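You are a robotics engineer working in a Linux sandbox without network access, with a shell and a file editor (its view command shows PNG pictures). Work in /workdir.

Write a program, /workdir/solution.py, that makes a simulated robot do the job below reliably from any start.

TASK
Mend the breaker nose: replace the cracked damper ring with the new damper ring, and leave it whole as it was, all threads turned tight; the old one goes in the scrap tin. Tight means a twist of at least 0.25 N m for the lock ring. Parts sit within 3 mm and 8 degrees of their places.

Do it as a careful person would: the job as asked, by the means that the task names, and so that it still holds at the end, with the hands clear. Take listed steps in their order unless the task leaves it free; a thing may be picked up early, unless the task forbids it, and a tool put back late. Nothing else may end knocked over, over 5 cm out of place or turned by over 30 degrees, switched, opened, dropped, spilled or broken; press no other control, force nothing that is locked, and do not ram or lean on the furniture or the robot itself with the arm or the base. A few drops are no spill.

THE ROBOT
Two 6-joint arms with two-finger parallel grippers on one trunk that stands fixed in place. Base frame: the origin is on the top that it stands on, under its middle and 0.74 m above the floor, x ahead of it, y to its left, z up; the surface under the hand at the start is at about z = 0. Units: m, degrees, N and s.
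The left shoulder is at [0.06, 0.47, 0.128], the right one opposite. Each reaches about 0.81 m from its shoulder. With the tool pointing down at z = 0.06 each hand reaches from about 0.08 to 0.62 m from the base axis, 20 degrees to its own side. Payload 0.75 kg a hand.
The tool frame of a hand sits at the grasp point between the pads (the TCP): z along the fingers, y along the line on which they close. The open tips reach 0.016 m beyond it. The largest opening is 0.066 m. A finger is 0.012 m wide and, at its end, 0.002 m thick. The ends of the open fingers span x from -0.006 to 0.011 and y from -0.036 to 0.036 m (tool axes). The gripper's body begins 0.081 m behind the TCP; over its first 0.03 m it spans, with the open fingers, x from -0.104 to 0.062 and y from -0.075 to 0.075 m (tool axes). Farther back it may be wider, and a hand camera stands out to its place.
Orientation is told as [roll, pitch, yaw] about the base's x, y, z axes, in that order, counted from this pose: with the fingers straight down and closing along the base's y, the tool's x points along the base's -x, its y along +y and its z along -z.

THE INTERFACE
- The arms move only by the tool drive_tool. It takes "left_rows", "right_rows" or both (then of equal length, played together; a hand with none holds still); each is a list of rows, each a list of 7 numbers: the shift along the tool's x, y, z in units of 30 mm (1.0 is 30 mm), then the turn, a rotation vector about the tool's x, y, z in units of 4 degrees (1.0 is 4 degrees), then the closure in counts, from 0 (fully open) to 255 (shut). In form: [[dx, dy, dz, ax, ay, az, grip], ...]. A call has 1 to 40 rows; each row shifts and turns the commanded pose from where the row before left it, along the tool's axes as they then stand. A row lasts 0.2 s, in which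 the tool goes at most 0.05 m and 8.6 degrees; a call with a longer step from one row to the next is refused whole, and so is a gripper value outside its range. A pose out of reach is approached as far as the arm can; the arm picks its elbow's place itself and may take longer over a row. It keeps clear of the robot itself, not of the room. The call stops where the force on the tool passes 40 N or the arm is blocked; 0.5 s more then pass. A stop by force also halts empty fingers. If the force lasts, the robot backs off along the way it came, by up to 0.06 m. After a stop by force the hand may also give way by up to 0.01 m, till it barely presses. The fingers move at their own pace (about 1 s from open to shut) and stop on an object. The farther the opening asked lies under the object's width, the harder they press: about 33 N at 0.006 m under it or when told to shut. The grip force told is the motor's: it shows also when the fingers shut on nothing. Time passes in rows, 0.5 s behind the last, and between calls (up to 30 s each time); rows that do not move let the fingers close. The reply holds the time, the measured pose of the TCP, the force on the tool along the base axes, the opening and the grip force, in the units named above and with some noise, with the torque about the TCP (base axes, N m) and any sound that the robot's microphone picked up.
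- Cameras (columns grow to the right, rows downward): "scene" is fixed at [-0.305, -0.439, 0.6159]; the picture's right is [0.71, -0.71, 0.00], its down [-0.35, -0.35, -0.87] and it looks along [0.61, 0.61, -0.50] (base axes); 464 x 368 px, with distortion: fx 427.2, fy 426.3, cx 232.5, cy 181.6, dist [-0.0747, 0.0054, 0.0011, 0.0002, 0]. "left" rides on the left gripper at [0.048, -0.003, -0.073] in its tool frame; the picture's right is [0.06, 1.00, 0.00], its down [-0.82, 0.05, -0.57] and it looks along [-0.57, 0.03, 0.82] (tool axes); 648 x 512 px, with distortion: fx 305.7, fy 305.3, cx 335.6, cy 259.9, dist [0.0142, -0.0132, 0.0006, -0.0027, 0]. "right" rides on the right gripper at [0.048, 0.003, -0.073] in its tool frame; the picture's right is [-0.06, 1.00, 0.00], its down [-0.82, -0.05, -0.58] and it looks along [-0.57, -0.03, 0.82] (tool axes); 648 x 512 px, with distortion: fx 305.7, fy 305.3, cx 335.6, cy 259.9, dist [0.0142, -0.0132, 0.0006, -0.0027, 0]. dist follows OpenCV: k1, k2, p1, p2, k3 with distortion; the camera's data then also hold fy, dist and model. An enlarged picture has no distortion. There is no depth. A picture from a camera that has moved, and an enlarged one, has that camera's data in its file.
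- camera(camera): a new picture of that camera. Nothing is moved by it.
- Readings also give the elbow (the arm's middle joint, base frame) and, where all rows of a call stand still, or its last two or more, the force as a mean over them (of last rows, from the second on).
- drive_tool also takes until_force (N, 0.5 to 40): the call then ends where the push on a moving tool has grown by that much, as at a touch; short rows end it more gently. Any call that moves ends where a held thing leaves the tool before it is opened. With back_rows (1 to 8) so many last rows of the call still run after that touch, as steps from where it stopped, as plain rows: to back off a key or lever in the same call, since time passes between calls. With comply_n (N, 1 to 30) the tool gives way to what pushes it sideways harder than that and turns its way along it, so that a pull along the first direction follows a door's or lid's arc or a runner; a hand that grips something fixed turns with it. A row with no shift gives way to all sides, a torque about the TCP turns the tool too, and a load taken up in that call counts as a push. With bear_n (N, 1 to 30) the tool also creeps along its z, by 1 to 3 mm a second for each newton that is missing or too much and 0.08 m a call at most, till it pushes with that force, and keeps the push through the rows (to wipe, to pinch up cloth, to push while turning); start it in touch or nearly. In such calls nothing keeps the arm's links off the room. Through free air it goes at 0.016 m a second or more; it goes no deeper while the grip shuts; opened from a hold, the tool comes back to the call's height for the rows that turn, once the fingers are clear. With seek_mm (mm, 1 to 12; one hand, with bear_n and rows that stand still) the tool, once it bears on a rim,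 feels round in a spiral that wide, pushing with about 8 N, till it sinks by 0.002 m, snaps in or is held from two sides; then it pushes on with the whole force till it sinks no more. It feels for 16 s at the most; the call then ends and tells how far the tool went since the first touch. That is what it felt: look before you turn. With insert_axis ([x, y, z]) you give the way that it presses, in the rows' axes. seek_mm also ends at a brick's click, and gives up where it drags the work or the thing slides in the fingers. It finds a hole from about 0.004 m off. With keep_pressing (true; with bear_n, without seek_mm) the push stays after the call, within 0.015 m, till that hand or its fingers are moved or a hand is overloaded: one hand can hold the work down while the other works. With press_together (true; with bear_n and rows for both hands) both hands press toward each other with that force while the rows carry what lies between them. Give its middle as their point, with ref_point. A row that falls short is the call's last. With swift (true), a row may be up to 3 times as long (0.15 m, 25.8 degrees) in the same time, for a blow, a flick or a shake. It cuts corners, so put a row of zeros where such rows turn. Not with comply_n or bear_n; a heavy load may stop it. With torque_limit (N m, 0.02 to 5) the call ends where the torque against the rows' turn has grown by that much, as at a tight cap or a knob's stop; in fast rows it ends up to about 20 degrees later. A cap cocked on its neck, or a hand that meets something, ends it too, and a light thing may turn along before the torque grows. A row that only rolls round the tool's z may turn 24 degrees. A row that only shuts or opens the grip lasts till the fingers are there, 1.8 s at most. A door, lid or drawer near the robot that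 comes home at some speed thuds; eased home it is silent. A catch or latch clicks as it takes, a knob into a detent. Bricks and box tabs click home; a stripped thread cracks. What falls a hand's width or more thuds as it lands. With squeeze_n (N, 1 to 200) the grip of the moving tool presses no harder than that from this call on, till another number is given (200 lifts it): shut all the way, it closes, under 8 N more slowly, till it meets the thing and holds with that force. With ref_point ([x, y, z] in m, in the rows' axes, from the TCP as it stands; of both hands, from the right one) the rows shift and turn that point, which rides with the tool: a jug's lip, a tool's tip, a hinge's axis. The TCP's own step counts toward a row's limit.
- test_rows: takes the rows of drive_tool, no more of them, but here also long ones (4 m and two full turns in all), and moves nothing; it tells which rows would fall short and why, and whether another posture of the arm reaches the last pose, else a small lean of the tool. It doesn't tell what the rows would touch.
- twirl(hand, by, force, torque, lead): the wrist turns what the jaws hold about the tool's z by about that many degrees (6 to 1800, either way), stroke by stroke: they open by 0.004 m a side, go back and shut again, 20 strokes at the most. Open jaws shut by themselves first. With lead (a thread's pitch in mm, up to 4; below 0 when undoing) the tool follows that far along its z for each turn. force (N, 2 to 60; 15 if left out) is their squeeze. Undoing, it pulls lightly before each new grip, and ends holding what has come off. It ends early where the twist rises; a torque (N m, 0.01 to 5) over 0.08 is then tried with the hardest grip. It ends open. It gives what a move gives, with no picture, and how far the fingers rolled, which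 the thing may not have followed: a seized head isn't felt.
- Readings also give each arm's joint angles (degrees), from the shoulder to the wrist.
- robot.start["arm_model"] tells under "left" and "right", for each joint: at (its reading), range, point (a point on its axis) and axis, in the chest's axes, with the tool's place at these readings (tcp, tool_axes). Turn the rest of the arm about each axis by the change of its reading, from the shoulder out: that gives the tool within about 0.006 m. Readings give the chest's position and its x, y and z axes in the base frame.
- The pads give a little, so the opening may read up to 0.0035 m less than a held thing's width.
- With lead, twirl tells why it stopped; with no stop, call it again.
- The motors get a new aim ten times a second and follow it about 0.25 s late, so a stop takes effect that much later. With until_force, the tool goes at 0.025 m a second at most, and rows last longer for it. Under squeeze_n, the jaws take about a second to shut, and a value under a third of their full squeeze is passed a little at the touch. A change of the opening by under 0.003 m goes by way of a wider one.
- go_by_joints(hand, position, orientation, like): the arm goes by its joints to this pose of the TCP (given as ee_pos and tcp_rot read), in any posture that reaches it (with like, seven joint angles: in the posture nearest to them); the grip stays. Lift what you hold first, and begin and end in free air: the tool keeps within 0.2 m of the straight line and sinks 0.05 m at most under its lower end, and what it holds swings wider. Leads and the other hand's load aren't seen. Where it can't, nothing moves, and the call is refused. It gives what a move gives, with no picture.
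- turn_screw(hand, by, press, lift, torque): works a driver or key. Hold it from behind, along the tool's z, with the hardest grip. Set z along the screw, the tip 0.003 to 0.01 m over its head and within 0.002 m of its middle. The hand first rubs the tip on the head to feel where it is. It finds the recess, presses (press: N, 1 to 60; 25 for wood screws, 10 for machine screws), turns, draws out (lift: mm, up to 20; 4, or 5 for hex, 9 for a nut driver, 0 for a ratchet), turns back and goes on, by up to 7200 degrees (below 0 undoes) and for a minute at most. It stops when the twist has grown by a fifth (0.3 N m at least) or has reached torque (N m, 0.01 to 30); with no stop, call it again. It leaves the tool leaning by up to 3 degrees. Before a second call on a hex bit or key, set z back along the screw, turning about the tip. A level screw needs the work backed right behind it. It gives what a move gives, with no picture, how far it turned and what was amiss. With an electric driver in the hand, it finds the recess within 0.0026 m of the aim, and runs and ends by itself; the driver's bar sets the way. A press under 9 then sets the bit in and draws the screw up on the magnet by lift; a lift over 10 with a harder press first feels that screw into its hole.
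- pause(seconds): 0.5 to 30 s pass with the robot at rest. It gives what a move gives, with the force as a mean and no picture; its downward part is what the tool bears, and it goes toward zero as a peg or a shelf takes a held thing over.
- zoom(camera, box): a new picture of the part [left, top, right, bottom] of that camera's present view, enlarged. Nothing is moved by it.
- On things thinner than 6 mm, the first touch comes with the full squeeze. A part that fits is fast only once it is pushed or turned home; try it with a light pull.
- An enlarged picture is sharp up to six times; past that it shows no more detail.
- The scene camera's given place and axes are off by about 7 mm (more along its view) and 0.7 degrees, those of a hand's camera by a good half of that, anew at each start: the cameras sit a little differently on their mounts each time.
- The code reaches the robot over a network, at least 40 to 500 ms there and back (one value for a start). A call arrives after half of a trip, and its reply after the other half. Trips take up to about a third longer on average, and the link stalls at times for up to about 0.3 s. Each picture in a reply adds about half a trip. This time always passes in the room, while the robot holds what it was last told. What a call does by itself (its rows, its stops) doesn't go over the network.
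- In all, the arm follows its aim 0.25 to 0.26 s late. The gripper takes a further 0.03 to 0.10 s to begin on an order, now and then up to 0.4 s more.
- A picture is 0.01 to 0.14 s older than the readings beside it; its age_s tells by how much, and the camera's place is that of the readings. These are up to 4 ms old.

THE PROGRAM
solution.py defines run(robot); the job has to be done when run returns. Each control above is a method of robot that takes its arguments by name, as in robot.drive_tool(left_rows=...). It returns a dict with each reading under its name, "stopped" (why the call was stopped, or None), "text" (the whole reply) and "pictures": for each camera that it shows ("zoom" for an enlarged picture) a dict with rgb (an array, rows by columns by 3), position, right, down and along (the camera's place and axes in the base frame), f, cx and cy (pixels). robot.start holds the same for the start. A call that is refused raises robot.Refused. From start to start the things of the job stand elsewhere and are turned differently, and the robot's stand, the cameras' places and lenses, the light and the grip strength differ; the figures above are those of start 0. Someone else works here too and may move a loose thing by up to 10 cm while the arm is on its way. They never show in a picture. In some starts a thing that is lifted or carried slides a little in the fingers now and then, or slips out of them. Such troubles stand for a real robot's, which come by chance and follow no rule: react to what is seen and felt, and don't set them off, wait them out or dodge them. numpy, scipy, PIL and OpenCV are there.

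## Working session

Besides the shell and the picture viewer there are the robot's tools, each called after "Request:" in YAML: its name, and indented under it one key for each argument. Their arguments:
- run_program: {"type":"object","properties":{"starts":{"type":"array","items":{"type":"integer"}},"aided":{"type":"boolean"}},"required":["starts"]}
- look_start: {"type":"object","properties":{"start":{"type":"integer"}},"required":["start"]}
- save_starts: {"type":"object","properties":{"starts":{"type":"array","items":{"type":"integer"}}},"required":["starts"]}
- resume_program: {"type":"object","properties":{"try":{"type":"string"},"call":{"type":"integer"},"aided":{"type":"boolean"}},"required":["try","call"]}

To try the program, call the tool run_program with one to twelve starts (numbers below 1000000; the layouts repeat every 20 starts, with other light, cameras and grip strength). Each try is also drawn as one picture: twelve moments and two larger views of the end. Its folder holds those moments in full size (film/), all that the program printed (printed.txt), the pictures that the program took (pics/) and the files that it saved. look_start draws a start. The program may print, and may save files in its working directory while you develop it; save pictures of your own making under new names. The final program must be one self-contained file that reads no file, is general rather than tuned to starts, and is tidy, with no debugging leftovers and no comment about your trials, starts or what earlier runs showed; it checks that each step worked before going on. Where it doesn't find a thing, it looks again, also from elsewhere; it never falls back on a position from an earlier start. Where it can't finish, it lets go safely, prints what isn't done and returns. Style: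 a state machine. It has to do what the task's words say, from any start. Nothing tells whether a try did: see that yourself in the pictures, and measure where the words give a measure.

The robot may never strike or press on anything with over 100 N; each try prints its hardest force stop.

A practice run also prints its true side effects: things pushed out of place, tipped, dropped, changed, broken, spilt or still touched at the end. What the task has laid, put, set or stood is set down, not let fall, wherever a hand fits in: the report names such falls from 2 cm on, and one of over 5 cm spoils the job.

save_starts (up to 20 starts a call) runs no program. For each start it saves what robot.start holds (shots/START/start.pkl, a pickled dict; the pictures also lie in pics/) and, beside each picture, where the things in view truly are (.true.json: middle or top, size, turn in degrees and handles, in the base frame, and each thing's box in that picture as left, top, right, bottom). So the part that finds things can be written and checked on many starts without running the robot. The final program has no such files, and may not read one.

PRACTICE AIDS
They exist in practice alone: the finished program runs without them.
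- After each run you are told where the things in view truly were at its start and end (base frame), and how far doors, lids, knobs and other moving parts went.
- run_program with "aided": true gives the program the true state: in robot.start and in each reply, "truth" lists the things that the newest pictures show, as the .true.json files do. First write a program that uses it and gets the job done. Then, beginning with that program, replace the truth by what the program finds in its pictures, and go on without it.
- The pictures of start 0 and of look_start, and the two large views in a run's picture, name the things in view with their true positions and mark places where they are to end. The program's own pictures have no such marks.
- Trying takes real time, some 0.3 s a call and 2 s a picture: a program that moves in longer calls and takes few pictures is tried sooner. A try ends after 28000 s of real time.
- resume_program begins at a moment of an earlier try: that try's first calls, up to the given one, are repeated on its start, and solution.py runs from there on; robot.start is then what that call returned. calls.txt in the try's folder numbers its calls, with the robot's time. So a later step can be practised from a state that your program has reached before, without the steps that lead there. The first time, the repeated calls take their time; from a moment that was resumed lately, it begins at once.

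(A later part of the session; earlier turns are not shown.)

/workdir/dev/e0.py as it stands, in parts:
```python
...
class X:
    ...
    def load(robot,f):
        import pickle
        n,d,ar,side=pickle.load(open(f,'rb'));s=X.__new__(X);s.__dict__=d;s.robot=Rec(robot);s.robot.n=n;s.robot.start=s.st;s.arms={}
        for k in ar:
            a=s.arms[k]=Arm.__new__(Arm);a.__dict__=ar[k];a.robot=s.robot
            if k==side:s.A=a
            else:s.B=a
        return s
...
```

Request:
run_program:
  starts: [157,158,162,176,177,178,180,185,187,190,192,199]
  aided: true

```text
start 157: the program ran to its end; ended at 697 s after 313 calls; force stops 0; side effects: none; picture: runs/031_start157/film.png
truly, at the start (base frame, m): new damper ring middle [0.113, 0.086, 0.007], turned -110.0 degrees; thrust collar middle [0.235, -0.01, 0.084], turned -90.0 degrees; grip sleeve middle [0.235, -0.01, 0.105], turned -90.0 degrees; lock ring middle [0.235, -0.01, 0.127], turned -90.0 degrees; dust cap middle [0.235, -0.01, 0.145], turned -90.0 degrees; cracked damper ring middle [0.235, -0.01, 0.073], turned -90.0 degrees; scrap tin top [0.182, -0.2, 0.004], turned -102.0 degrees; breaker leaflet middle [0.453, 0.078, 0.133], turned -81.0 degrees; scrap tin middle [0.182, -0.2, 0.018], turned -102.0 degrees; demolition breaker middle [0.489, -0.424, 0.04], turned -90.0 degrees
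truly, at the end (base frame, m): new damper ring middle [0.235, -0.01, 0.073], turned -98.0 degrees; thrust collar middle [0.235, -0.01, 0.084], turned -90.0 degrees; grip sleeve middle [0.235, -0.01, 0.105], turned -79.0 degrees; lock ring middle [0.235, -0.01, 0.127], turned 8.0 degrees; dust cap middle [0.235, -0.01, 0.145], turned -91.0 degrees; cracked damper ring middle [0.186, -0.201, 0.011], turned -173.0 degrees; scrap tin top [0.182, -0.2, 0.004], turned -102.0 degrees; demolition breaker middle [0.489, -0.424, 0.04], turned -90.0 degrees; breaker leaflet middle [0.453, 0.078, 0.133], turned -81.0 degrees; scrap tin middle [0.182, -0.2, 0.018], turned -102.0 degrees
calls 313 t 697 real 645 []

start 158: the program ran to its end; ended at 697 s after 316 calls; force stops 0; side effects: none; picture: runs/031_start158/film.png
truly, at the start (base frame, m): new damper ring middle [0.114, -0.018, 0.007], turned 36.0 degrees; grip sleeve middle [0.235, -0.01, 0.105], turned -90.0 degrees; lock ring middle [0.235, -0.01, 0.127], turned -90.0 degrees; dust cap middle [0.235, -0.01, 0.145], turned -90.0 degrees; cracked damper ring middle [0.235, -0.01, 0.073], turned -90.0 degrees; scrap tin top [0.174, -0.243, 0.004], turned -123.0 degrees; scrap tin middle [0.174, -0.243, 0.018], turned -123.0 degrees; breaker leaflet middle [0.481, 0.039, 0.133], turned -85.0 degrees; demolition breaker middle [0.489, -0.424, 0.04], turned -90.0 degrees
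truly, at the end (base frame, m): new damper ring middle [0.235, -0.01, 0.073], turned 142.0 degrees; thrust collar middle [0.235, -0.01, 0.084], turned 32.0 degrees; grip sleeve middle [0.235, -0.01, 0.105], turned -88.0 degrees; lock ring middle [0.235, -0.01, 0.127], turned 16.0 degrees; dust cap middle [0.235, -0.01, 0.145], turned -90.0 degrees; cracked damper ring middle [0.174, -0.241, 0.011], turned -16.0 degrees; scrap tin top [0.174, -0.242, 0.004], turned -123.0 degrees; demolition breaker middle [0.489, -0.424, 0.04], turned -90.0 degrees; scrap tin middle [0.174, -0.242, 0.018], turned -123.0 degrees; breaker leaflet middle [0.481, 0.039, 0.133], turned -85.0 degrees
calls 316 t 697 real 647 ['118 collar e held thing left the tool; the commanded pose is now the measured one', '179 collar e held thing left the tool; the commanded pose is now the measured one']

start 162: the program ran to its end; ended at 626 s after 301 calls; force stops 0; side effects: none; picture: runs/031_start162/film.png
truly, at the start (base frame, m): new damper ring middle [0.277, 0.255, 0.007], turned -21.0 degrees; grip sleeve middle [0.235, 0.04, 0.105], turned -90.0 degrees; lock ring middle [0.235, 0.04, 0.127], turned -90.0 degrees; dust cap middle [0.235, 0.04, 0.145], turned -90.0 degrees; cracked damper ring middle [0.235, 0.04, 0.073], turned -90.0 degrees; scrap tin top [0.151, -0.134, 0.004], turned -91.0 degrees; breaker leaflet middle [0.469, 0.06, 0.133], turned -91.0 degrees; demolition breaker middle [0.489, -0.374, 0.04], turned -90.0 degrees
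truly, at the end (base frame, m): new damper ring middle [0.235, 0.04, 0.073], turned -44.0 degrees; thrust collar middle [0.235, 0.04, 0.084], turned -89.0 degrees; grip sleeve middle [0.235, 0.04, 0.105], turned -90.0 degrees; lock ring middle [0.235, 0.04, 0.127], turned 15.0 degrees; dust cap middle [0.235, 0.04, 0.145], turned -91.0 degrees; cracked damper ring middle [0.153, -0.137, 0.011], turned -158.0 degrees; scrap tin top [0.152, -0.132, 0.004], turned -91.0 degrees; demolition breaker middle [0.489, -0.374, 0.04], turned -90.0 degrees; breaker leaflet middle [0.469, 0.06, 0.133], turned -91.0 degrees; scrap tin middle [0.152, -0.132, 0.018], turned -91.0 degrees
calls 301 t 626 real 594 []

start 176: the program ran to its end; ended at 679 s after 317 calls; force stops 0; side effects: none; picture: runs/031_start176/film.png
truly, at the start (base frame, m): new damper ring middle [0.295, 0.205, 0.007], turned -72.0 degrees; grip sleeve middle [0.285, 0.04, 0.105], turned -90.0 degrees; lock ring middle [0.285, 0.04, 0.127], turned -90.0 degrees; dust cap middle [0.285, 0.04, 0.145], turned -90.0 degrees; cracked damper ring middle [0.285, 0.04, 0.073], turned -90.0 degrees; scrap tin top [0.233, -0.143, 0.004], turned -64.0 degrees; scrap tin middle [0.233, -0.143, 0.018], turned -64.0 degrees; breaker leaflet middle [0.491, 0.0, 0.133], turned -87.0 degrees
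truly, at the end (base frame, m): new damper ring middle [0.285, 0.04, 0.073], turned -85.0 degrees; thrust collar middle [0.285, 0.04, 0.084], turned -90.0 degrees; grip sleeve middle [0.285, 0.04, 0.105], turned -90.0 degrees; lock ring middle [0.285, 0.04, 0.127], turned 5.0 degrees; dust cap middle [0.285, 0.04, 0.145], turned -90.0 degrees; cracked damper ring middle [0.232, -0.142, 0.011], turned -5.0 degrees; scrap tin top [0.234, -0.142, 0.004], turned -64.0 degrees; demolition breaker middle [0.539, -0.374, 0.04], turned -90.0 degrees; scrap tin middle [0.234, -0.142, 0.018], turned -64.0 degrees; breaker leaflet middle [0.491, 0.0, 0.133], turned -87.0 degrees
calls 317 t 679 real 631 []

start 177: the program ran to its end; ended at 617 s after 314 calls; force stops 0; side effects: none; picture: runs/031_start177/film.png
truly, at the start (base frame, m): new damper ring middle [0.113, 0.086, 0.007], turned -110.0 degrees; thrust collar middle [0.235, -0.01, 0.084], turned -90.0 degrees; grip sleeve middle [0.235, -0.01, 0.105], turned -90.0 degrees; lock ring middle [0.235, -0.01, 0.127], turned -90.0 degrees; dust cap middle [0.235, -0.01, 0.145], turned -90.0 degrees; cracked damper ring middle [0.235, -0.01, 0.073], turned -90.0 degrees; scrap tin top [0.182, -0.2, 0.004], turned -102.0 degrees; breaker leaflet middle [0.453, 0.078, 0.133], turned -81.0 degrees; scrap tin middle [0.182, -0.2, 0.018], turned -102.0 degrees; demolition breaker middle [0.489, -0.424, 0.04], turned -90.0 degrees
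truly, at the end (base frame, m): new damper ring middle [0.235, -0.01, 0.073], turned -98.0 degrees; thrust collar middle [0.235, -0.01, 0.084], turned -89.0 degrees; grip sleeve middle [0.235, -0.01, 0.105], turned -80.0 degrees; lock ring middle [0.235, -0.01, 0.127], turned 17.0 degrees; dust cap middle [0.235, -0.01, 0.145], turned -90.0 degrees; cracked damper ring middle [0.182, -0.2, 0.011], turned -174.0 degrees; scrap tin top [0.182, -0.199, 0.004], turned -102.0 degrees; demolition breaker middle [0.489, -0.424, 0.04], turned -90.0 degrees; breaker leaflet middle [0.453, 0.078, 0.133], turned -81.0 degrees; scrap tin middle [0.182, -0.199, 0.018], turned -102.0 degrees
calls 314 t 617 real 606 []

start 178: the program ran to its end; ended at 583 s after 303 calls; force stops 0; side effects: none; picture: runs/031_start178/film.png
truly, at the start (base frame, m): new damper ring middle [0.114, -0.018, 0.007], turned 36.0 degrees; thrust collar middle [0.235, -0.01, 0.084], turned -90.0 degrees; grip sleeve middle [0.235, -0.01, 0.105], turned -90.0 degrees; lock ring middle [0.235, -0.01, 0.127], turned -90.0 degrees; dust cap middle [0.235, -0.01, 0.145], turned -90.0 degrees; cracked damper ring middle [0.235, -0.01, 0.073], turned -90.0 degrees; scrap tin top [0.174, -0.243, 0.004], turned -123.0 degrees; scrap tin middle [0.174, -0.243, 0.018], turned -123.0 degrees; demolition breaker middle [0.489, -0.424, 0.04], turned -90.0 degrees; breaker leaflet middle [0.481, 0.038, 0.133], turned -85.0 degrees
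truly, at the end (base frame, m): new damper ring middle [0.235, -0.01, 0.073], turned 141.0 degrees; thrust collar middle [0.235, -0.01, 0.084], turned -89.0 degrees; grip sleeve middle [0.235, -0.01, 0.105], turned -100.0 degrees; lock ring middle [0.235, -0.01, 0.127], turned 20.0 degrees; dust cap middle [0.235, -0.01, 0.145], turned -91.0 degrees; cracked damper ring middle [0.175, -0.244, 0.011], turned -15.0 degrees; scrap tin top [0.174, -0.243, 0.004], turned -123.0 degrees; demolition breaker middle [0.489, -0.424, 0.04], turned -90.0 degrees; scrap tin middle [0.174, -0.243, 0.018], turned -123.0 degrees; breaker leaflet middle [0.481, 0.038, 0.133], turned -85.0 degrees
calls 303 t 583 real 574 []

start 180: the program ran to its end; ended at 637 s after 289 calls; force stops 0; side effects: none; picture: runs/031_start180/film.png
truly, at the start (base frame, m): new damper ring middle [0.289, 0.136, 0.007], turned 169.0 degrees; thrust collar middle [0.285, 0.04, 0.084], turned -90.0 degrees; grip sleeve middle [0.285, 0.04, 0.105], turned -90.0 degrees; lock ring middle [0.285, 0.04, 0.127], turned -90.0 degrees; dust cap middle [0.285, 0.04, 0.145], turned -90.0 degrees; cracked damper ring middle [0.285, 0.04, 0.073], turned -90.0 degrees; breaker leaflet middle [0.532, 0.169, 0.133], turned -88.0 degrees; demolition breaker middle [0.539, -0.374, 0.04], turned -90.0 degrees; scrap tin middle [0.175, -0.059, 0.018], turned -86.0 degrees
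truly, at the end (base frame, m): new damper ring middle [0.285, 0.04, 0.073], turned 22.0 degrees; thrust collar middle [0.285, 0.04, 0.084], turned -87.0 degrees; grip sleeve middle [0.285, 0.04, 0.105], turned -90.0 degrees; lock ring middle [0.285, 0.04, 0.127], turned 17.0 degrees; dust cap middle [0.285, 0.04, 0.145], turned -88.0 degrees; cracked damper ring middle [0.175, -0.06, 0.011], turned -21.0 degrees; scrap tin top [0.176, -0.061, 0.004], turned -86.0 degrees; demolition breaker middle [0.539, -0.374, 0.04], turned -90.0 degrees; breaker leaflet middle [0.532, 0.169, 0.133], turned -88.0 degrees
calls 289 t 637 real 589 []

start 185: the program ran to its end; ended at 634 s after 323 calls; force stops 0; side effects: none; picture: runs/031_start185/film.png
truly, at the start (base frame, m): new damper ring middle [0.315, 0.137, 0.007], turned 164.0 degrees; grip sleeve middle [0.285, 0.04, 0.105], turned -90.0 degrees; lock ring middle [0.285, 0.04, 0.127], turned -90.0 degrees; dust cap middle [0.285, 0.04, 0.145], turned -90.0 degrees; cracked damper ring middle [0.285, 0.04, 0.073], turned -90.0 degrees; scrap tin top [0.3, -0.105, 0.004], turned -92.0 degrees; scrap tin middle [0.3, -0.105, 0.018], turned -92.0 degrees; breaker leaflet middle [0.55, 0.097, 0.133], turned -87.0 degrees
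truly, at the end (base frame, m): new damper ring middle [0.285, 0.04, 0.073], turned 14.0 degrees; thrust collar middle [0.285, 0.04, 0.084], turned -89.0 degrees; grip sleeve middle [0.285, 0.04, 0.105], turned -90.0 degrees; lock ring middle [0.285, 0.04, 0.127], turned 19.0 degrees; dust cap middle [0.285, 0.04, 0.145], turned -91.0 degrees; cracked damper ring middle [0.299, -0.102, 0.011], turned -39.0 degrees; scrap tin top [0.301, -0.105, 0.004], turned -92.0 degrees; demolition breaker middle [0.539, -0.374, 0.04], turned -90.0 degrees; breaker leaflet middle [0.55, 0.097, 0.133], turned -87.0 degrees; scrap tin middle [0.301, -0.105, 0.018], turned -92.0 degrees
calls 323 t 634 real 591 []

start 187: the program ran to its end; ended at 590 s after 308 calls; force stops 0; side effects: none; picture: runs/031_start187/film.png
truly, at the start (base frame, m): new damper ring middle [0.095, 0.196, 0.007], turned -4.0 degrees; grip sleeve middle [0.185, -0.01, 0.105], turned -90.0 degrees; lock ring middle [0.185, -0.01, 0.127], turned -90.0 degrees; dust cap middle [0.185, -0.01, 0.145], turned -90.0 degrees; cracked damper ring middle [0.185, -0.01, 0.073], turned -90.0 degrees; scrap tin top [0.165, -0.257, 0.004], turned -96.0 degrees; breaker leaflet middle [0.363, 0.087, 0.133], turned -80.0 degrees; scrap tin middle [0.165, -0.257, 0.018], turned -96.0 degrees; demolition breaker middle [0.439, -0.424, 0.04], turned -90.0 degrees
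truly, at the end (base frame, m): new damper ring middle [0.185, -0.01, 0.073], turned -17.0 degrees; thrust collar middle [0.185, -0.01, 0.084], turned -91.0 degrees; grip sleeve middle [0.185, -0.01, 0.105], turned -91.0 degrees; lock ring middle [0.185, -0.01, 0.127], turned 14.0 degrees; dust cap middle [0.185, -0.01, 0.145], turned 118.0 degrees; cracked damper ring middle [0.167, -0.257, 0.011], turned -171.0 degrees; scrap tin top [0.165, -0.257, 0.004], turned -96.0 degrees; demolition breaker middle [0.439, -0.424, 0.04], turned -90.0 degrees; breaker leaflet middle [0.363, 0.087, 0.133], turned -80.0 degrees; scrap tin middle [0.165, -0.257, 0.018], turned -96.0 degrees
calls 308 t 590 real 595 []

start 190: the program ran to its end; ended at 664 s after 343 calls; force stops 1, the hardest at 40 N; side effects: none; picture: runs/031_start190/film.png
truly, at the start (base frame, m): new damper ring middle [0.326, 0.128, 0.007], turned 85.0 degrees; thrust collar middle [0.335, -0.01, 0.084], turned -90.0 degrees; grip sleeve middle [0.335, -0.01, 0.105], turned -90.0 degrees; lock ring middle [0.335, -0.01, 0.127], turned -90.0 degrees; dust cap middle [0.335, -0.01, 0.145], turned -90.0 degrees; cracked damper ring middle [0.335, -0.01, 0.073], turned -90.0 degrees; scrap tin top [0.444, -0.183, 0.004], turned -61.0 degrees; breaker leaflet middle [0.502, 0.149, 0.133], turned -90.0 degrees; scrap tin middle [0.444, -0.183, 0.018], turned -61.0 degrees
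truly, at the end (base frame, m): new damper ring middle [0.335, -0.01, 0.073], turned -163.0 degrees; thrust collar middle [0.335, -0.01, 0.084], turned -101.0 degrees; grip sleeve middle [0.335, -0.01, 0.105], turned -90.0 degrees; lock ring middle [0.335, -0.01, 0.127], turned 3.0 degrees; dust cap middle [0.335, -0.01, 0.145], turned -91.0 degrees; cracked damper ring middle [0.445, -0.178, 0.011], turned -122.0 degrees; scrap tin top [0.445, -0.183, 0.004], turned -61.0 degrees; breaker leaflet middle [0.502, 0.149, 0.133], turned -90.0 degrees; scrap tin middle [0.445, -0.183, 0.018], turned -61.0 degrees; demolition breaker middle [0.589, -0.424, 0.04], turned -90.0 degrees
calls 343 t 664 real 637 ['37 cap s are from after the stop); the commanded pose is now the measured one']

start 192: the program ran to its end; ended at 626 s after 311 calls; force stops 0; side effects: none; picture: runs/031_start192/film.png
truly, at the start (base frame, m): new damper ring middle [0.283, 0.162, 0.007], turned 31.0 degrees; thrust collar middle [0.285, 0.04, 0.084], turned -90.0 degrees; grip sleeve middle [0.285, 0.04, 0.105], turned -90.0 degrees; lock ring middle [0.285, 0.04, 0.127], turned -90.0 degrees; dust cap middle [0.285, 0.04, 0.145], turned -90.0 degrees; cracked damper ring middle [0.285, 0.04, 0.073], turned -90.0 degrees; scrap tin top [0.212, -0.148, 0.004], turned -92.0 degrees; breaker leaflet middle [0.478, 0.076, 0.133], turned -86.0 degrees; scrap tin middle [0.212, -0.148, 0.018], turned -92.0 degrees
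truly, at the end (base frame, m): new damper ring middle [0.285, 0.04, 0.073], turned 22.0 degrees; thrust collar middle [0.285, 0.04, 0.084], turned -88.0 degrees; grip sleeve middle [0.285, 0.04, 0.105], turned -91.0 degrees; lock ring middle [0.285, 0.04, 0.127], turned 5.0 degrees; dust cap middle [0.285, 0.04, 0.145], turned -91.0 degrees; cracked damper ring middle [0.21, -0.148, 0.011], turned -162.0 degrees; scrap tin top [0.212, -0.148, 0.004], turned -92.0 degrees; demolition breaker middle [0.539, -0.374, 0.04], turned -90.0 degrees; breaker leaflet middle [0.478, 0.076, 0.133], turned -86.0 degrees; scrap tin middle [0.212, -0.148, 0.018], turned -92.0 degrees
calls 311 t 626 real 667 []

start 199: the program ran to its end; ended at 664 s after 326 calls; force stops 0; side effects: none; picture: runs/031_start199/film.png
truly, at the start (base frame, m): new damper ring middle [0.212, -0.129, 0.007], turned -162.0 degrees; grip sleeve middle [0.235, -0.01, 0.105], turned -90.0 degrees; lock ring middle [0.235, -0.01, 0.127], turned -90.0 degrees; dust cap middle [0.235, -0.01, 0.145], turned -90.0 degrees; cracked damper ring middle [0.235, -0.01, 0.073], turned -90.0 degrees; scrap tin top [0.192, -0.255, 0.004], turned -91.0 degrees; demolition breaker middle [0.489, -0.424, 0.04], turned -90.0 degrees; scrap tin middle [0.192, -0.255, 0.018], turned -91.0 degrees; breaker leaflet middle [0.432, 0.112, 0.133], turned -88.0 degrees
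truly, at the end (base frame, m): new damper ring middle [0.235, -0.01, 0.073], turned -139.0 degrees; thrust collar middle [0.235, -0.01, 0.084], turned 132.0 degrees; grip sleeve middle [0.235, -0.01, 0.105], turned -88.0 degrees; lock ring middle [0.235, -0.01, 0.127], turned -122.0 degrees; dust cap middle [0.235, -0.01, 0.145], turned -90.0 degrees; cracked damper ring middle [0.19, -0.255, 0.011], turned -157.0 degrees; scrap tin top [0.192, -0.255, 0.004], turned -91.0 degrees; demolition breaker middle [0.489, -0.424, 0.04], turned -90.0 degrees; breaker leaflet middle [0.432, 0.113, 0.133], turned -88.0 degrees; scrap tin middle [0.192, -0.255, 0.018], turned -91.0 degrees
calls 326 t 664 real 617 ['86 heard: thud', '86 lock e held thing left the tool; the commanded pose is now the measured one']
```

```bash
cd /workdir; cat dev/lg.sh; N=32 W=200 dev/lg.sh 031_start190 '== 2[0-9] TAKE_OFF' '== .* PUT_DOWN'; echo; grep -n "== \|T lock\|!!" runs/031_start199/log.txt | sed -n 8,200p | cut -c1-100 | awk 'NR>22' | head -90
```

```text
#!/bin/sh
# lg.sh run from to
sed -n "/$2/,/$3/p" /workdir/runs/$1/log.txt | sed 's/  */ /g; s/\[ /[/g; s/ \]/]/g; s/\/move//; s/take_off\///; s/put_down\///; s/straddle\///;s/_run_code\///;s/regrip_lock\///;s/\. / /g' | sed "s,/slipping_drive,," | cut -c1-${W:-170} | head -${N:-40}

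222:== 127 CHOOSE collar t 260 real 280
223:== 127 TAKE_OFF old t 260 real 280
238:== 137 PUT_DOWN old t 284 real 295
369:== 149 CHOOSE old t 313 real 334
370:== 149 PICK_UP new t 313 real 335
384:== 159 SLIDE_ON new t 333 real 349
402:== 168 INSPECT new t 354 real 365
406:== 169 CHOOSE new t 354 real 367
410:== 172 PICK_UP collar t 363 real 372
425:== 183 SLIDE_ON collar t 384 real 388
454:== 198 INSPECT collar t 415 real 413
459:== 200 CHOOSE collar t 416 real 416
463:== 203 PICK_UP sleeve t 426 real 421
479:== 215 SLIDE_ON sleeve t 446 real 435
501:== 226 INSPECT sleeve t 469 real 453
505:== 227 CHOOSE sleeve t 469 real 455
506:== 227 PICK_UP lock t 469 real 458
518:   T lock [ 112. -109.   49.] tilt 0 yaw 84.0
519:== 236 PUT_DOWN lock t 488 real 471
521:   T lock [ -24. -108.  179.] tilt 1 yaw 110.0
525:   T lock [ -20. -105.   43.] tilt 1 yaw 110.0
529:   T lock [ -23. -105.    2.] tilt 0 yaw 108.0
531:   T lock [ -22. -103.    0.] tilt 0 yaw 108.0
536:== 245 CHOOSE lock t 503 real 485
537:== 245 PICK_UP lock t 503 real 486
549:   T lock [ -22. -102.   49.] tilt 1 yaw 108.0
550:== 254 SLIDE_ON lock t 520 real 498
552:   T lock [  0.  -1. 171.] tilt 1 yaw -110.0
557:   T lock [ -1.  -2. 158.] tilt 1 yaw -110.0
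559:   T lock [ -1.  -3. 149.] tilt 1 yaw -110.0
561:   T lock [ -1.  -3. 140.] tilt 1 yaw -110.0
563:   T lock [ -1.  -2. 133.] tilt 2 yaw -110.0
565:   T lock [  0.   0. 125.] tilt 6 yaw -110.0
567:   T lock [  0.   0. 125.] tilt 0 yaw -110.0
569:== 263 INSPECT lock t 538 real 511
573:== 264 CHOOSE lock t 538 real 513
574:== 264 SCREW lock t 538 real 513
583:== 271 SCREW lock t 555 real 524
594:   T lock [  0.   0. 123.] tilt 0 yaw 12.0
595:== 280 SCREW lock t 575 real 538
604:== 287 SCREW lock t 592 real 552
614:   T lock [  0.   0. 121.] tilt 0 yaw -108.0
624:== 304 INSPECT lock t 621 real 583
629:== 306 CHOOSE lock t 624 real 586
630:== 306 PICK_UP cap t 624 real 586
642:== 314 SLIDE_ON cap t 640 real 598
658:== 322 INSPECT cap t 656 real 611
662:== 323 CHOOSE cap t 656 real 613
663:== 323 WITHDRAW cap t 656 real 613
```

```bash
cd /workdir; N=22 W=250 dev/lg.sh 031_start190 'TAKE_OFF cap' '== .* PUT_DOWN'; echo; N=22 W=150 dev/lg.sh 031_start199 '== 287' '== 304'; python3 - <<'E'
import sys;sys.path.insert(0,'dev')
from lab import *
run,L=load('/workdir/runs/031_start190')
for e in L:
    if e[0]==37: print(e[3]['text'][:400])
E
```

```text
== 30 TAKE_OFF cap t 58 real 156
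31 r take_hold/travel 11 [2.3 2.3 169.9] [-0.3 -0.5] j6 0 w 48.3 g 0 [13 21 9.] -0.03 
32 look
 jig 0.99 205 [0.5 0.2 -0.1]
33 r glide 7 [1.1 1.5 138.9] [-0.4 -0.5] j6 0 w 48.3 g 0 [4 7 0.] -0.04 
34 r settle 4 [0.7 0.5 143.4] [-0.4 -0.6] j6 0 w 48.3 g 0 [0 -3 0.] 0.0 
35 r settle 4 [1.1 1.6 142.8] [-0.3 -0.3] j6 0 w 48.3 g 0 [-5 -11 -5.] 0.06 
36 r take_hold/pinch/grip 2 [0.9 1.5 142.8] [-0.3 -0.4] j6 0 w 32.7 g 33 [4 7 4.] 0.01 
37 r glide 7 [0.9 1.5 142.8] [-0.9 -1.4] j6 0 w 32.7 g 33 [13 22 12.] -0.05 ['stops so far: 1, the hardest at 40 N', 'stopped in row 7 (right hand): the force on the tool passed its limit at 40 N (the readings are from after the']
Trouble: the right arm was stopped: stopped in row 7 (right hand): the force on the tool passed its limit at 40 N (the readings are from after the stop); the commanded pose is now the measured one
!! cap s are from after the stop); the commanded pose is now the measured one
== 37 RECOVER cap t 86 real 170
38 r recover/let_go/grip 2 [1 1.5 142.8] [-0.9 -1.4] j6 0 w 47.5 g 0 [-4 -6 -3.] -0.05 ['stops so far: 1, the hardest at 40 N']
39 r recover/glide 7 [-0.2 2.2 175.1] [0.3 1.3] j6 0 w 47.5 g 0 [-9 -17 -12.] 0.02 ['stops so far: 1, the hardest at 40 N']
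40 look
 jig 0.98 186 [0.1 -0 0.1]
 spindle cap 134.0 tilt 0
== 40 CHOOSE cap t 90 real 172
== 40 TAKE_OFF cap t 90 real 172
41 look
 jig 0.98 186 [0 -0 0.]
42 r settle 4 [1.3 1.8 178.2] [0.1 0.3] j6 0 w 47.5 g 0 [-12 -21 -11.] 0.04 ['stops so far: 1, the hardest at 40 N']

== 287 SCREW lock t 592 real 552
288 r take_hold/let_go/grip 2 [-1 -0.8 125.6] [0.4 0.5] j6 150 w 52.8 g 0 [1 3 3.] -0.01 
289 r screw/take_hold 18 [-0.9 -0.5 125.8] [-0.1 -0.3] j6 -149 w 52.8 g 0 [-3 -8 -5.] 0.02 
290 look
 jig 0.95 141 [-0.2 0.3 -0.3]
291 r settle 4 [-1.4 -0.6 121.9] [-0 -0.1] j6 -150 w 52.8 g 0 [-3 -7 -7.] 0.02 
292 r settle 4 [-0.3 0.6 125.3] [0 0.2] j6 -150 w 52.8 g 0 [4 12 2.] -0.05 
293 r take_hold/pinch/grip 2 [-0.4 0.7 125.3] [0 0.2] j6 -150 w 36.8 g 30 [1 6 1.] 0.01 
294 r press/glide 5 [-0.4 0.7 125.2] [0.3 0.6] j6 -150 w 36.8 g 30 [4 12 6.] -0.05 
295 r screw/roll 38 [1.8 -1.3 124.4] [0.3 0.6] j6 33 w 36.8 g 30 [-4 -10 -1.] -0.17 ['stopped in row 24 (right hand): the torque grew by the amount as
 T lock [0 0 121.] tilt 0 yaw -108.0
296 r screw/roll 1 [1.8 -1.3 124.3] [0.4 0.6] j6 33 w 36.8 g 30 [5 17 10.] 0.19 
297 r screw/roll 1 [1.7 -1.4 124.3] [0.4 0.6] j6 36 w 36.8 g 30 [5 10 8.] 0.23 
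298 r screw/roll 1 [1.7 -1.5 124.3] [0.5 0.7] j6 38 w 36.8 g 30 [4 10 7.] 0.29 
299 r screw/roll 1 [1.6 -1.6 124.3] [0.5 0.7] j6 41 w 36.8 g 30 [4 12 7.] 0.29 
300 r screw/roll 1 [1.5 -1.6 124.3] [0.5 0.7] j6 43 w 36.8 g 30 [4 8 5.] 0.35 
301 r screw/roll 1 [1.5 -1.6 124.2] [0.5 0.7] j6 46 w 36.8 g 30 [6 18 9.] 0.4 
302 r screw/roll 1 [1.3 -1.6 124.2] [0.5 0.6] j6 48 w 36.8 g 30 [6 18 9.] 0.48 
303 r screw/roll 1 [1.1 -1.8 124.2] [0.5 0.7] j6 50 w 36.8 g 30 [2 3 2.] 0.56 
304 r screw/let_go/grip 2 [0.1 -1.7 124.] [0.3 0.7] j6 52 w 52.7 g 0 [-3 -9 -4.] 0.12 
== 304 INSPECT lock t 621 real 583
t: 86.2
left_ee_pos: [0.351, 0.3301, 0.3352]
left_tcp_rot: [3.5, 0.7, -24.6]
left_force: [0.2, -0.2, 0.7]
left_wrist_torque: [-0.01, 0.03, 0.0]
left_grip_width: 0.0661
left_gripper_force: 0.1
left_joint angles: [27.8, -2.9, 0.0, 72.6, -3.7, 111.2, 1.9]
left_elbow: [0.0987, 0.4495, 0.4338]
right_ee_pos: [0.3361, 0.0006, 0.1547]
right_tcp_rot: [-4.0, 0.2, 59.9]
right_force: [12.7, 22.2, 12.3]
right_
```

```bash
cd /workdir; cat dev/chk.py; cat dev/build.py; for n in 530 555 602 733 1074 1329 1462; do sed -n ${n}p dev/core.py | awk '{print length($0)": "$0}'; done; awk 'length>110' dev/core.py | wc -l
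```

```text
"""Poor man's lint: undefined and unused names and attributes."""
import ast,builtins,re,sys
s=open(sys.argv[1] if sys.argv[1:] else '/workdir/dev/core.py').read();t=ast.parse(s)
D=set(dir(builtins));U=set();A=set();AU=set()
for n in ast.walk(t):
    if isinstance(n,(ast.FunctionDef,ast.ClassDef)): D.add(n.name);A.add(n.name)
    elif isinstance(n,ast.Name): (U if isinstance(n.ctx,ast.Load) else D).add(n.id)
    elif isinstance(n,ast.arg): D.add(n.arg)
    elif isinstance(n,ast.alias): D.add(n.asname or n.name)
    elif isinstance(n,ast.ExceptHandler): D.add(n.name)
    elif isinstance(n,ast.Attribute):
        if isinstance(n.ctx,ast.Store): A.add(n.attr)
        else:
            AU.add(n.attr)
            if re.search(r'(^|\.)(self|arm|bench|view|chain)$',ast.unparse(n.value)): U.add('.'+n.attr)
print('undefined',[u for u in U if (u[1:] not in A if u[0]=='.' else u not in D)])
print('unused',sorted(d for d in (D|A)-set(dir(builtins))-U-AU if d))
print('long',[i+1 for i,l in enumerate(s.split('\n')) if len(l)>110])
import glob,sys,os
def source(): return '\n\n'.join(open(f).read() for f in sorted(glob.glob('/workdir/src/*.py')))
if __name__=='__main__':
    s=source(); open('/workdir/dev/core.py','w').write(s)
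    if len(sys.argv)>1:
        if sys.argv[1]!='final':
            open('/workdir/dev/exp.py','w').write('from core import *\nimport core\n'+'\n'.join(open(f).read() for f in sys.argv[1:]))
            s='''import sys; sys.path.insert(0,'/workdir/dev')
import exp
def run(robot):
    out=sys.stdout; sys.stdout=open('log.txt','w',buffering=1)
    try: r=exp.run(robot)
    finally: sys.stdout=out
    print(r)
'''
        open('/workdir/solution.py','w').write(s)
111:             edges.append(line(flank, flank + part.height * UP, int(part.height / (1.5 * MM)), span=(0.1, 0.9)))
112:     fits = [fit_outline(view, outline_at, guess, [*spread, 1e-4], (3, 2, 2), part.pinch * UP, [*shift, 0, 0, 0])
111:     fits = [fit for place in places for fit in fit_askew(view, part, place + (floor + part.height) * UP, floor)
111:         self.doubt = np.diag([*np.array([4, 1, 1, 3, 3, 4]) * DEG, *np.array([40, 40, 2, 1.5, 1.5]) * MM]) ** 2
118:                     trials.append((min(room, 20 * MM) - 2 * MM * abs(wrapped(yaw - liked_yaw)), room, against, tools))
111:         """The arm to take the part from that pose: if possible upright, and one that also reaches its goal."""
111:             tool = hand_at(carried(frame, part.pinch * UP), bearing(sense * frame[:, 2]), share * sense * tilt)
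7
```

```bash
cd /workdir; cat src/10_geometry.py src/20_edges.py src/30_fingers.py src/40_jig.py src/45_tin.py
```

```text
# ---------------------------------------------------------------- geometry

UP = np.array([0.0, 0.0, 1.0])
FINGERS_DOWN = np.diag([-1.0, 1.0, -1.0])
norm = np.linalg.norm
inverse = np.linalg.inv


def turn(vector):
    return cv2.Rodrigues(np.array(vector, float))[0]


def pose(position, rotation=np.eye(3)):
    frame = np.eye(4)
    frame[:3, :3], frame[:3, 3] = rotation, position
    return frame


def carried(frame, points):
    return points @ frame[:3, :3].T + frame[:3, 3]


def raised(frame, height):
    return pose(height * UP) @ frame


def nudged(frame, step, pivot=None):
    """The frame shifted by step[:3] and turned by step[3:] about the pivot (else its origin)."""
    pivot = frame[:3, 3] if pivot is None else pivot
    return pose(pivot + step[:3], turn(step[3:6])) @ pose(-pivot) @ frame


def gap(goal, frame):
    """The step that nudges the frame onto the goal."""
    rotation = Rotation.from_matrix(goal[:3, :3] @ frame[:3, :3].T)
    return np.r_[goal[:3, 3] - frame[:3, 3], rotation.as_rotvec()]


def wrapped(angle):
    return (angle + np.pi) % (2 * np.pi) - np.pi


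def bearing(vector):
    return np.arctan2(vector[1], vector[0])


def slopes(function, x):
    """The function's value and its Jacobian at x."""
    value = function(x)
    return value, np.array([(function(x + 1e-6 * e) - value) / 1e-6 for e in np.eye(len(x))]).T


def level(position, yaw=0.0):
    return pose(position, turn(yaw * UP))


def tilted(position, axis):
    """The pose whose z axis is tipped from the upright straight to that axis."""
    hinge = np.cross(UP, axis)
    return pose(position, turn(hinge * np.arctan2(norm(hinge), axis[2]) / max(norm(hinge), 1e-9)))
# ---------------------------------------------------------------- pictures and edge fitting

RED, YELLOW, LIGHT = 0, 1, 2


def tints_of(rgb):
    """How much redder, yellower and lighter than the wooden table each pixel is."""
    red, green, blue = np.moveaxis(np.log(rgb + 8), -1, 0)
    tints = np.dstack([red - green, green - blue, (red + green + blue) / 3])
    warm = tints[(tints[..., RED] > 0.06) & (tints[..., YELLOW] > 0.18) & (tints[..., LIGHT] > 4.2)]
    return tints - np.median(warm, 0) if len(warm) else tints


class View:
    """A picture with its lens, the pose of its camera and the pixels that the hand covers."""

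    def __init__(self, picture):
        self.rgb = picture["rgb"]
        self.smooth = cv2.GaussianBlur(self.rgb.astype("f4"), (0, 0), 0.8)
        self.tints = tints_of(self.smooth)
        self.size = np.array(self.rgb.shape[1::-1])
        self.focal = np.array([picture["f"], picture.get("fy", picture["f"])])
        self.centre = np.array([picture["cx"], picture["cy"]])
        self.distortion = picture.get("dist", np.zeros(5))
        axes = np.array([picture["right"], picture["down"], picture["along"]]).T
        self.camera = pose(picture["position"], Rotation.from_matrix(axes).as_matrix())
        self.covered = np.zeros(self.rgb.shape[:2], "u1")

    def pixels(self, points, frame=np.eye(4)):
        """Where points, given in that frame, show in the picture."""
        seen = carried(inverse(self.camera) @ frame, points)
        depth = np.maximum(seen[..., 2], MM)
        x, y = seen[..., 0] / depth, seen[..., 1] / depth
        k1, k2, p1, p2, k3 = self.distortion
        r = np.minimum(x * x + y * y, 3)
        gain = 1 + r * (k1 + r * (k2 + r * k3))
        bent = [x * gain + 2 * p1 * x * y + p2 * (r + 2 * x * x),
                y * gain + 2 * p2 * x * y + p1 * (r + 2 * y * y)]
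        return np.stack(bent, -1) * self.focal + self.centre

    def shows(self, pixels, margin=3):
        inside = np.clip(pixels, margin, self.size - 1 - margin)
        column, row = np.moveaxis(inside.round().astype(int), -1, 0)
        return (inside == pixels).all(-1) & (self.covered[row, column] == 0)

    def cover(self, points, frame, value=1):
        hull = cv2.convexHull(self.pixels(points, frame).round().astype("i4"))
        cv2.fillConvexPoly(self.covered, hull, value)

    def eye(self, frame):
        """The camera's place in that frame."""
        return carried(inverse(frame), self.camera[:3, 3])


def sample(image, pixels, how=cv2.INTER_LINEAR):
    return cv2.remap(image, pixels.astype("f4"), None, how, borderMode=cv2.BORDER_REPLICATE)


# An outline is an array with a row for each of its points: the place, the direction of the edge,
# and how log red, green and blue change from the edge's left to its right (zeros: any way).
PLACE, ALONG, CHANGE = slice(0, 3), slice(3, 6), slice(6, 9)
ANY, BRIGHTER = (0, 0, 0), (1, 1, 1)
Fit = namedtuple("Fit", "frame share count information")


def hit_count(fit):
    return fit.count


def evidence(fit):
    return fit.count * fit.share ** 2


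def line(start, end, count, change=ANY, span=(0, 1)):
    start, way = np.array(start, float), np.subtract(end, start)
    places = start + way * np.linspace(*span, count)[:, None]
    return np.c_[places, np.tile([*way / norm(way), *change], (count, 1))]


def polygon(corners, z, trim, spacing, change=ANY):
    sides = []
    for start, end in zip(corners, np.roll(corners, -1, 0)):
        length = norm(end - start)
        count = max(5, int(length / spacing))
        sides.append(line([*start, z], [*end, z], count, change, (trim / length, 1 - trim / length)))
    return np.vstack(sides)


def rectangle(x_from, x_to, half_y, *rest):
    return polygon([(x_from, -half_y), (x_to, -half_y), (x_to, half_y), (x_from, half_y)], *rest)


def circle(radius, z, count, change=ANY, x=0.0, y=0.0):
    angle = np.arange(count) * 2 * np.pi / count
    cos, sin, zero = np.cos(angle), np.sin(angle), np.zeros(count)
    return np.c_[x + radius * cos, y + radius * sin, zero + z, -sin, cos, zero,
                 np.tile(change, (count, 1))]


def facing(outline, eye):
    """Which points of a level, anticlockwise outline have their outer wall toward the eye."""
    return ((eye - outline[:, PLACE]) * np.cross(outline[:, ALONG], UP)).sum(1) > 0


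def behind(points, eye, drums):
    """Which points the drums (radius, foot, top; round the z axis) hide from the eye."""
    hidden = np.zeros(len(points), bool)
    ray = eye - points
    nearest = -(points[:, :2] * ray[:, :2]).sum(1) / (ray[:, :2] ** 2).sum(1)
    for radius, foot, top in drums:
        limits = [np.clip((z - points[:, 2]) / ray[:, 2], 0, 1) for z in (foot, top)]
        closest = points[:, :2] + np.clip(nearest, *limits)[:, None] * ray[:, :2]
        hidden |= (top > points[:, 2] + MM / 2) & (norm(closest, axis=1) < radius)
    return hidden


def cross_directions(view, outline, frame):
    """An outline's pixels, and there the directions along and across it."""
    pixels = view.pixels(outline[:, PLACE], frame)
    along = view.pixels(outline[:, PLACE] + 1e-4 * outline[:, ALONG], frame) - pixels
    along /= norm(along, axis=1)[:, None] + 1e-12
    return pixels, along, along[:, ::-1] * [-1, 1]


def nearest_edges(view, outline, frame, reach):
    """For each point, the best edge within reach (pixels): its pixel, normal and weight."""
    pixels, along, across = cross_directions(view, outline, frame)
    steps = np.arange(-reach - 2, reach + 2.01, 0.5)
    scan = pixels[:, None] + steps[:, None] * across[:, None]
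    colours = np.mean([sample(view.smooth, scan + aside * along[:, None], cv2.INTER_CUBIC)
                       for aside in (-1.2, 0, 1.2)], 0)
    strength = norm(colours[:, 2:] - colours[:, :-2], axis=2)
    logs = np.log(np.maximum(colours, 0) + 10)
    agreement = np.einsum("nkc,nc->nk", logs[:, 2:] - logs[:, :-2], outline[:, CHANGE])
    score = np.where(outline[:, CHANGE].any(1)[:, None],
                     np.sqrt(100 * np.maximum(agreement, 0) * strength), strength)[:, 1:-1]
    before, here, after = strength[:, :-2], strength[:, 1:-1], strength[:, 2:]
    score = score * ((here >= before) & (here > after)) * np.exp(-0.5 * (steps[2:-2] / reach) ** 2)
    best = np.arange(len(pixels)), score.argmax(1)
    fine = 0.25 * (before - after) / np.minimum(before - 2 * here + after, -1e-6)
    found = pixels + (steps[2:-2][best[1]] + np.clip(fine[best], -0.5, 0.5))[:, None] * across
    weight = np.minimum(1, score[best] / 12) * (score[best] > 2.5) * view.shows(found)
    return found, across, weight


def fit_outline(view, outline_at, guess, spread, reaches, pivot=None, start=None):
    """Moves a thing from its guessed pose till its outline lies on the picture's edges.

    outline_at(frame) gives the points that show at that pose; spread tells how far off
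    the guess may be along and about each of its own axes.
    """
    def frame_at(x):
        return guess @ nudged(np.eye(4), x, pivot)

    def misses(x):
        return ((view.pixels(outline[:, PLACE], frame_at(x)) - found) * across).sum(1)

    x = np.zeros(6) if start is None else np.array(start, float)
    prior = np.diag(1 / np.square(spread))
    for reach in reaches:
        outline = outline_at(frame_at(x))
        outline = outline[view.shows(view.pixels(outline[:, PLACE], frame_at(x)))]
        if len(outline) < 12:
            return Fit(guess, 0.0, 0, 0 * prior)
        found, across, weight = nearest_edges(view, outline, frame_at(x), reach)
        for scale in reach / np.array([2, 3, 4]):
            miss, slope = slopes(misses, x)
            trust = weight / (1 + (miss / scale) ** 2) ** 2 / scale ** 2
            information = slope.T @ (slope * trust[:, None])
            x = x - np.linalg.solve(information + prior, slope.T @ (miss * trust) + prior @ x)
    hits = (abs(misses(x)) < 0.4 * reaches[-1]) & (weight > 0)
    return Fit(frame_at(x), hits.mean(), hits.sum(), information)
# ---------------------------------------------------------------- the fingers in a hand's picture

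def finger_outline(opening):
    edges = []
    for side in (-1, 1):
        outer_top, outer_tip, near_tip, far_tip, far_top = (
            (np.array(corner) * MM + [0, opening / 2, 0]) * [1, side, 1] for corner in
            [(14.32, 15.44, -15), (8.12, 1.94, 16), (8.12, -0.06, 16), (-1.74, -0.06, 16.1),
             (-25.92, 6.69, -50)])
        finger = np.vstack([line(outer_tip, outer_top, 20, BRIGHTER, (0.05, 0.9)),
                            line(far_tip, near_tip, 10, BRIGHTER, (0.15, 0.85)),
                            line(far_top, far_tip, 24, BRIGHTER, (0, 0.96))])
        finger[:, ALONG] *= -side
        edges.append(finger)
    return np.vstack(edges)


def fit_fingers(view, tool, opening):
    """The tool's pose as the picture of its empty fingers shows it."""
    outline = finger_outline(opening)
    across = cross_directions(view, outline, tool)[2]
    light = cv2.GaussianBlur(np.clip(view.smooth.max(2), 45, 90), (0, 0), 3)
    shifts = np.mgrid[-7:8, -7:8, -7:8].reshape(3, -1).T * 2 * MM
    pixels = view.pixels(outline[:, PLACE] + shifts[:, None], tool)
    contrast = (sample(light, pixels + 4 * across) - sample(light, pixels - 4 * across)).mean(1)
    return fit_outline(view, lambda frame: outline, tool, [4 * MM] * 3 + [0.3 * DEG] * 3,
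                       (12, 8, 5, 3, 2, 2), view.eye(tool), [*shifts[contrast.argmax()], 0, 0, 0])


def cover_fingers(view, tool, opening):
    corners = np.array([(9, -0.5, 16.5), (9, 2.5, 16.5), (-2.5, -0.5, 16.5), (-27, 6, -50),
                        (15.5, 16, -15), (18, 45, -45), (-20, 45, -55)]) * MM
    for side in (-1, 1):
        view.cover((corners + [0, opening / 2, 0]) * [1, side, 1], tool)
# ---------------------------------------------------------------- the jig in a picture

SHAFT_TOP, SPINDLE_TOP = 134 * MM, 152.15 * MM
TO_BLUE = (-1, 0, 1)
PLATE = rectangle(-56.1 * MM, 56.1 * MM, 62 * MM, 7.3 * MM, 6 * MM, 4 * MM, (1, 0, -1))
LABEL = rectangle(-53.56 * MM, -42.37 * MM, 35.08 * MM, 7.9 * MM, 1.5 * MM, 3 * MM, (-1, -0.5, 0.5))
FLANGE = rectangle(-35.9 * MM, 35.9 * MM, 35.9 * MM, 17.6 * MM, 9 * MM, 5 * MM, TO_BLUE)
WASHERS = np.vstack([circle(6.87 * MM, 8.9 * MM, 16, TO_BLUE, x * MM, y * MM)
                     for x in (-46, 46) for y in (-52, 52)])
SOCKET = polygon(circle(5.94 * MM, 0, 6)[:, :2], SPINDLE_TOP, MM, MM, BRIGHTER)
JIG_DRUMS = np.array([(30, 17, 58), (23, 58, 66), (13, 66, 133), (9, 133, 151)]) * MM


def jig_outline(eye, drums, details):
    """The jig's edges that show from the eye, past the drums of the parts on it."""
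    if details:
        edges = [rim[~facing(rim, eye)] for rim in (PLATE, FLANGE, WASHERS)]
    else:
        edges = [PLATE.copy()]
        edges[0][facing(PLATE, eye), 2] = 0
    outline = np.vstack([*edges, LABEL])
    outline = outline[~behind(outline[:, PLACE], eye, [*JIG_DRUMS, *drums])]
    return np.vstack([outline, SOCKET]) if details else outline


def slide_onto_plate(view, jig, drums):
    """The jig's pose, swung about the camera till the plate's outline meets the blue plate."""
    eye = view.eye(jig)
    outline = jig_outline(eye, drums, False)[::2]
    warmth = np.log(view.smooth[..., 0] + 10) - np.log(view.smooth[..., 2] + 10)
    gradient = np.dstack(np.gradient(cv2.GaussianBlur(warmth, (0, 0), 1.6))[::-1])
    gradient[[0, -1]] = gradient[:, [0, -1]] = 0
    shifts = np.mgrid[-80:81:2, -80:81:2].reshape(2, -1).T
    trials = []
    for yaw in np.arange(-9, 10, 3) * DEG:
        frame = jig @ pose([0, 0, 0], turn(yaw * UP))
        pixels, _, across = cross_directions(view, outline, frame)
        rise = (sample(gradient, pixels + shifts[:, None]) * across).sum(2) * outline[:, CHANGE][:, 0]
        score = np.clip(rise, -0.1, 0.1).mean(1)
        trials.append((score.max(), frame, shifts[score.argmax()]))
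    _, frame, shift = max(trials, key=lambda trial: trial[0])
    goal = view.pixels(np.zeros(3), frame) + shift
    spot = np.zeros(2)
    for _ in range(3):
        pixel, slope = slopes(lambda xy: view.pixels(np.r_[xy, 0], frame), spot)
        spot += np.linalg.solve(slope, goal - pixel)
    eye, spot = view.eye(frame), np.r_[spot, 0]
    swing = np.cross(eye / norm(eye), (eye - spot) / norm(eye - spot))
    return frame @ nudged(np.eye(4), np.r_[0.35 * spot, 0.65 * swing], eye)


def lean_onto_socket(view, jig):
    """The jig's pose, leant about its foot till the spindle's top meets the dark socket."""
    shifts = np.mgrid[-14:14.1:0.5, -14:14.1:0.5, 0:1].reshape(3, -1).T * MM
    light = np.log(view.smooth.min(2) + 10)
    core, inside, outside = (
        sample(light, view.pixels(SOCKET[:, PLACE] * [scale, scale, 1] + shifts[:, None], jig))
        for scale in (0.35, 0.75, 1.2))
    score = np.clip(outside - inside, -0.3, 0.3).mean(1) - np.c_[core, inside].std(1)
    return jig @ pose([0, 0, 0], turn(np.cross(UP, shifts[score.argmax()]) / SPINDLE_TOP))


def fit_jig(view, jig, drums):
    """The jig's pose as this picture shows it, from a near guess."""
    def fit(guess, details, lean, reaches):
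        return fit_outline(view, lambda frame: jig_outline(view.eye(frame), drums, details), guess,
                           [15 * MM] * 3 + [lean, lean, 3 * DEG], reaches)

    best = fit(jig, True, 2 * DEG, (5, 3, 2, 2))
    for reaches in [(12, 8, 5, 3), (5, 4, 3)]:
        if best.share < 0.9:
            frame = fit(jig, False, 0.1 * DEG, reaches).frame
            other = fit(lean_onto_socket(view, frame), True, 3 * DEG, (4, 3, 2, 2))
            best = max(best, other, fit(other.frame, True, 2 * DEG, (8, 5, 3, 2, 2)), key=hit_count)
    return best


def blue_places(view):
    """Guesses at the jig's pose, wherever the table looks blue."""
    tints, shown = from_above(view, 7 * MM)
    blue = shown & (tints[..., RED] < -0.25) & (tints[..., YELLOW] < -0.3)
    places = list(peaks(blurred(blue, 45 * MM) - 0.05, 2, 0.1))
    return [level(place, yaw) for yaw in sorted(np.arange(-36, 37, 18) * DEG, key=abs) for place in places]


def find_jig(view, guesses, drums):
    """The fit of the jig with its cap on, from guesses that may be far off and lean; or None."""
    def merit(fit):
        return fit.count > 100 and looks_like(view, CAP, fit.frame @ pose(CAP.seat * UP)) and fit.share

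    eye = view.camera[:3, 3]
    leans = [np.zeros(3), *circle(4.5 * DEG, 0, 6)[:, PLACE], *circle(9 * DEG, 0, 8)[:, PLACE]]
    for guess in guesses:
        best = fit_jig(view, guess, drums)
        for lean in leans:
            if merit(best) < 0.88:
                ray = turn(-lean) @ (guess[:3, 3] - eye)
                standing = pose(eye - ray * eye[2] / ray[2], guess[:3, :3])
                slid = slide_onto_plate(view, nudged(standing, np.r_[0, 0, 0, lean], eye), drums)
                best = max(best, fit_jig(view, slid, drums), key=merit)
        if merit(best) > 0.68:
            return best
    return None
# ---------------------------------------------------------------- the tin in a picture

TIN_HALF = np.array([64, 54]) * MM
TIN_RIM, TIN_FLOOR = 35 * MM, 4 * MM


def outside_box(points, frame, half):
    """How far points lie outside a level rectangle; inside it is negative."""
    beyond = abs(carried(inverse(frame), points)[..., :2]) - half
    return norm(np.maximum(beyond, 0), axis=-1) + np.minimum(beyond.max(-1), 0)


def find_tin(view, region):
    """The pose of the tin, a rim that is grey inside and warmer outside, and how clear it is."""
    tints, shown = from_above(view, TIN_RIM)
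    grey = shown * np.clip((-0.25 - tints[..., RED] - tints[..., YELLOW]) / 0.2, -0.5, 0.5)
    trials = []
    for yaw in np.arange(0, 180, 4) * DEG:
        beyond = outside_box(PATCH, level([0, 0, 0], yaw), TIN_HALF)
        stencil = -beyond * np.exp(-0.5 * (beyond / (4 * MM)) ** 2)
        stencil /= abs(stencil).sum()
        in_sight = cv2.filter2D(shown.astype("f4"), -1, abs(stencil))
        score = 2 * cv2.filter2D(grey, -1, stencil) / np.maximum(in_sight, 0.7) * region
        trials.append((level(TABLE.reshape(-1, 3)[score.argmax()], yaw), score.max()))
    return max(trials, key=lambda trial: trial[1])
```

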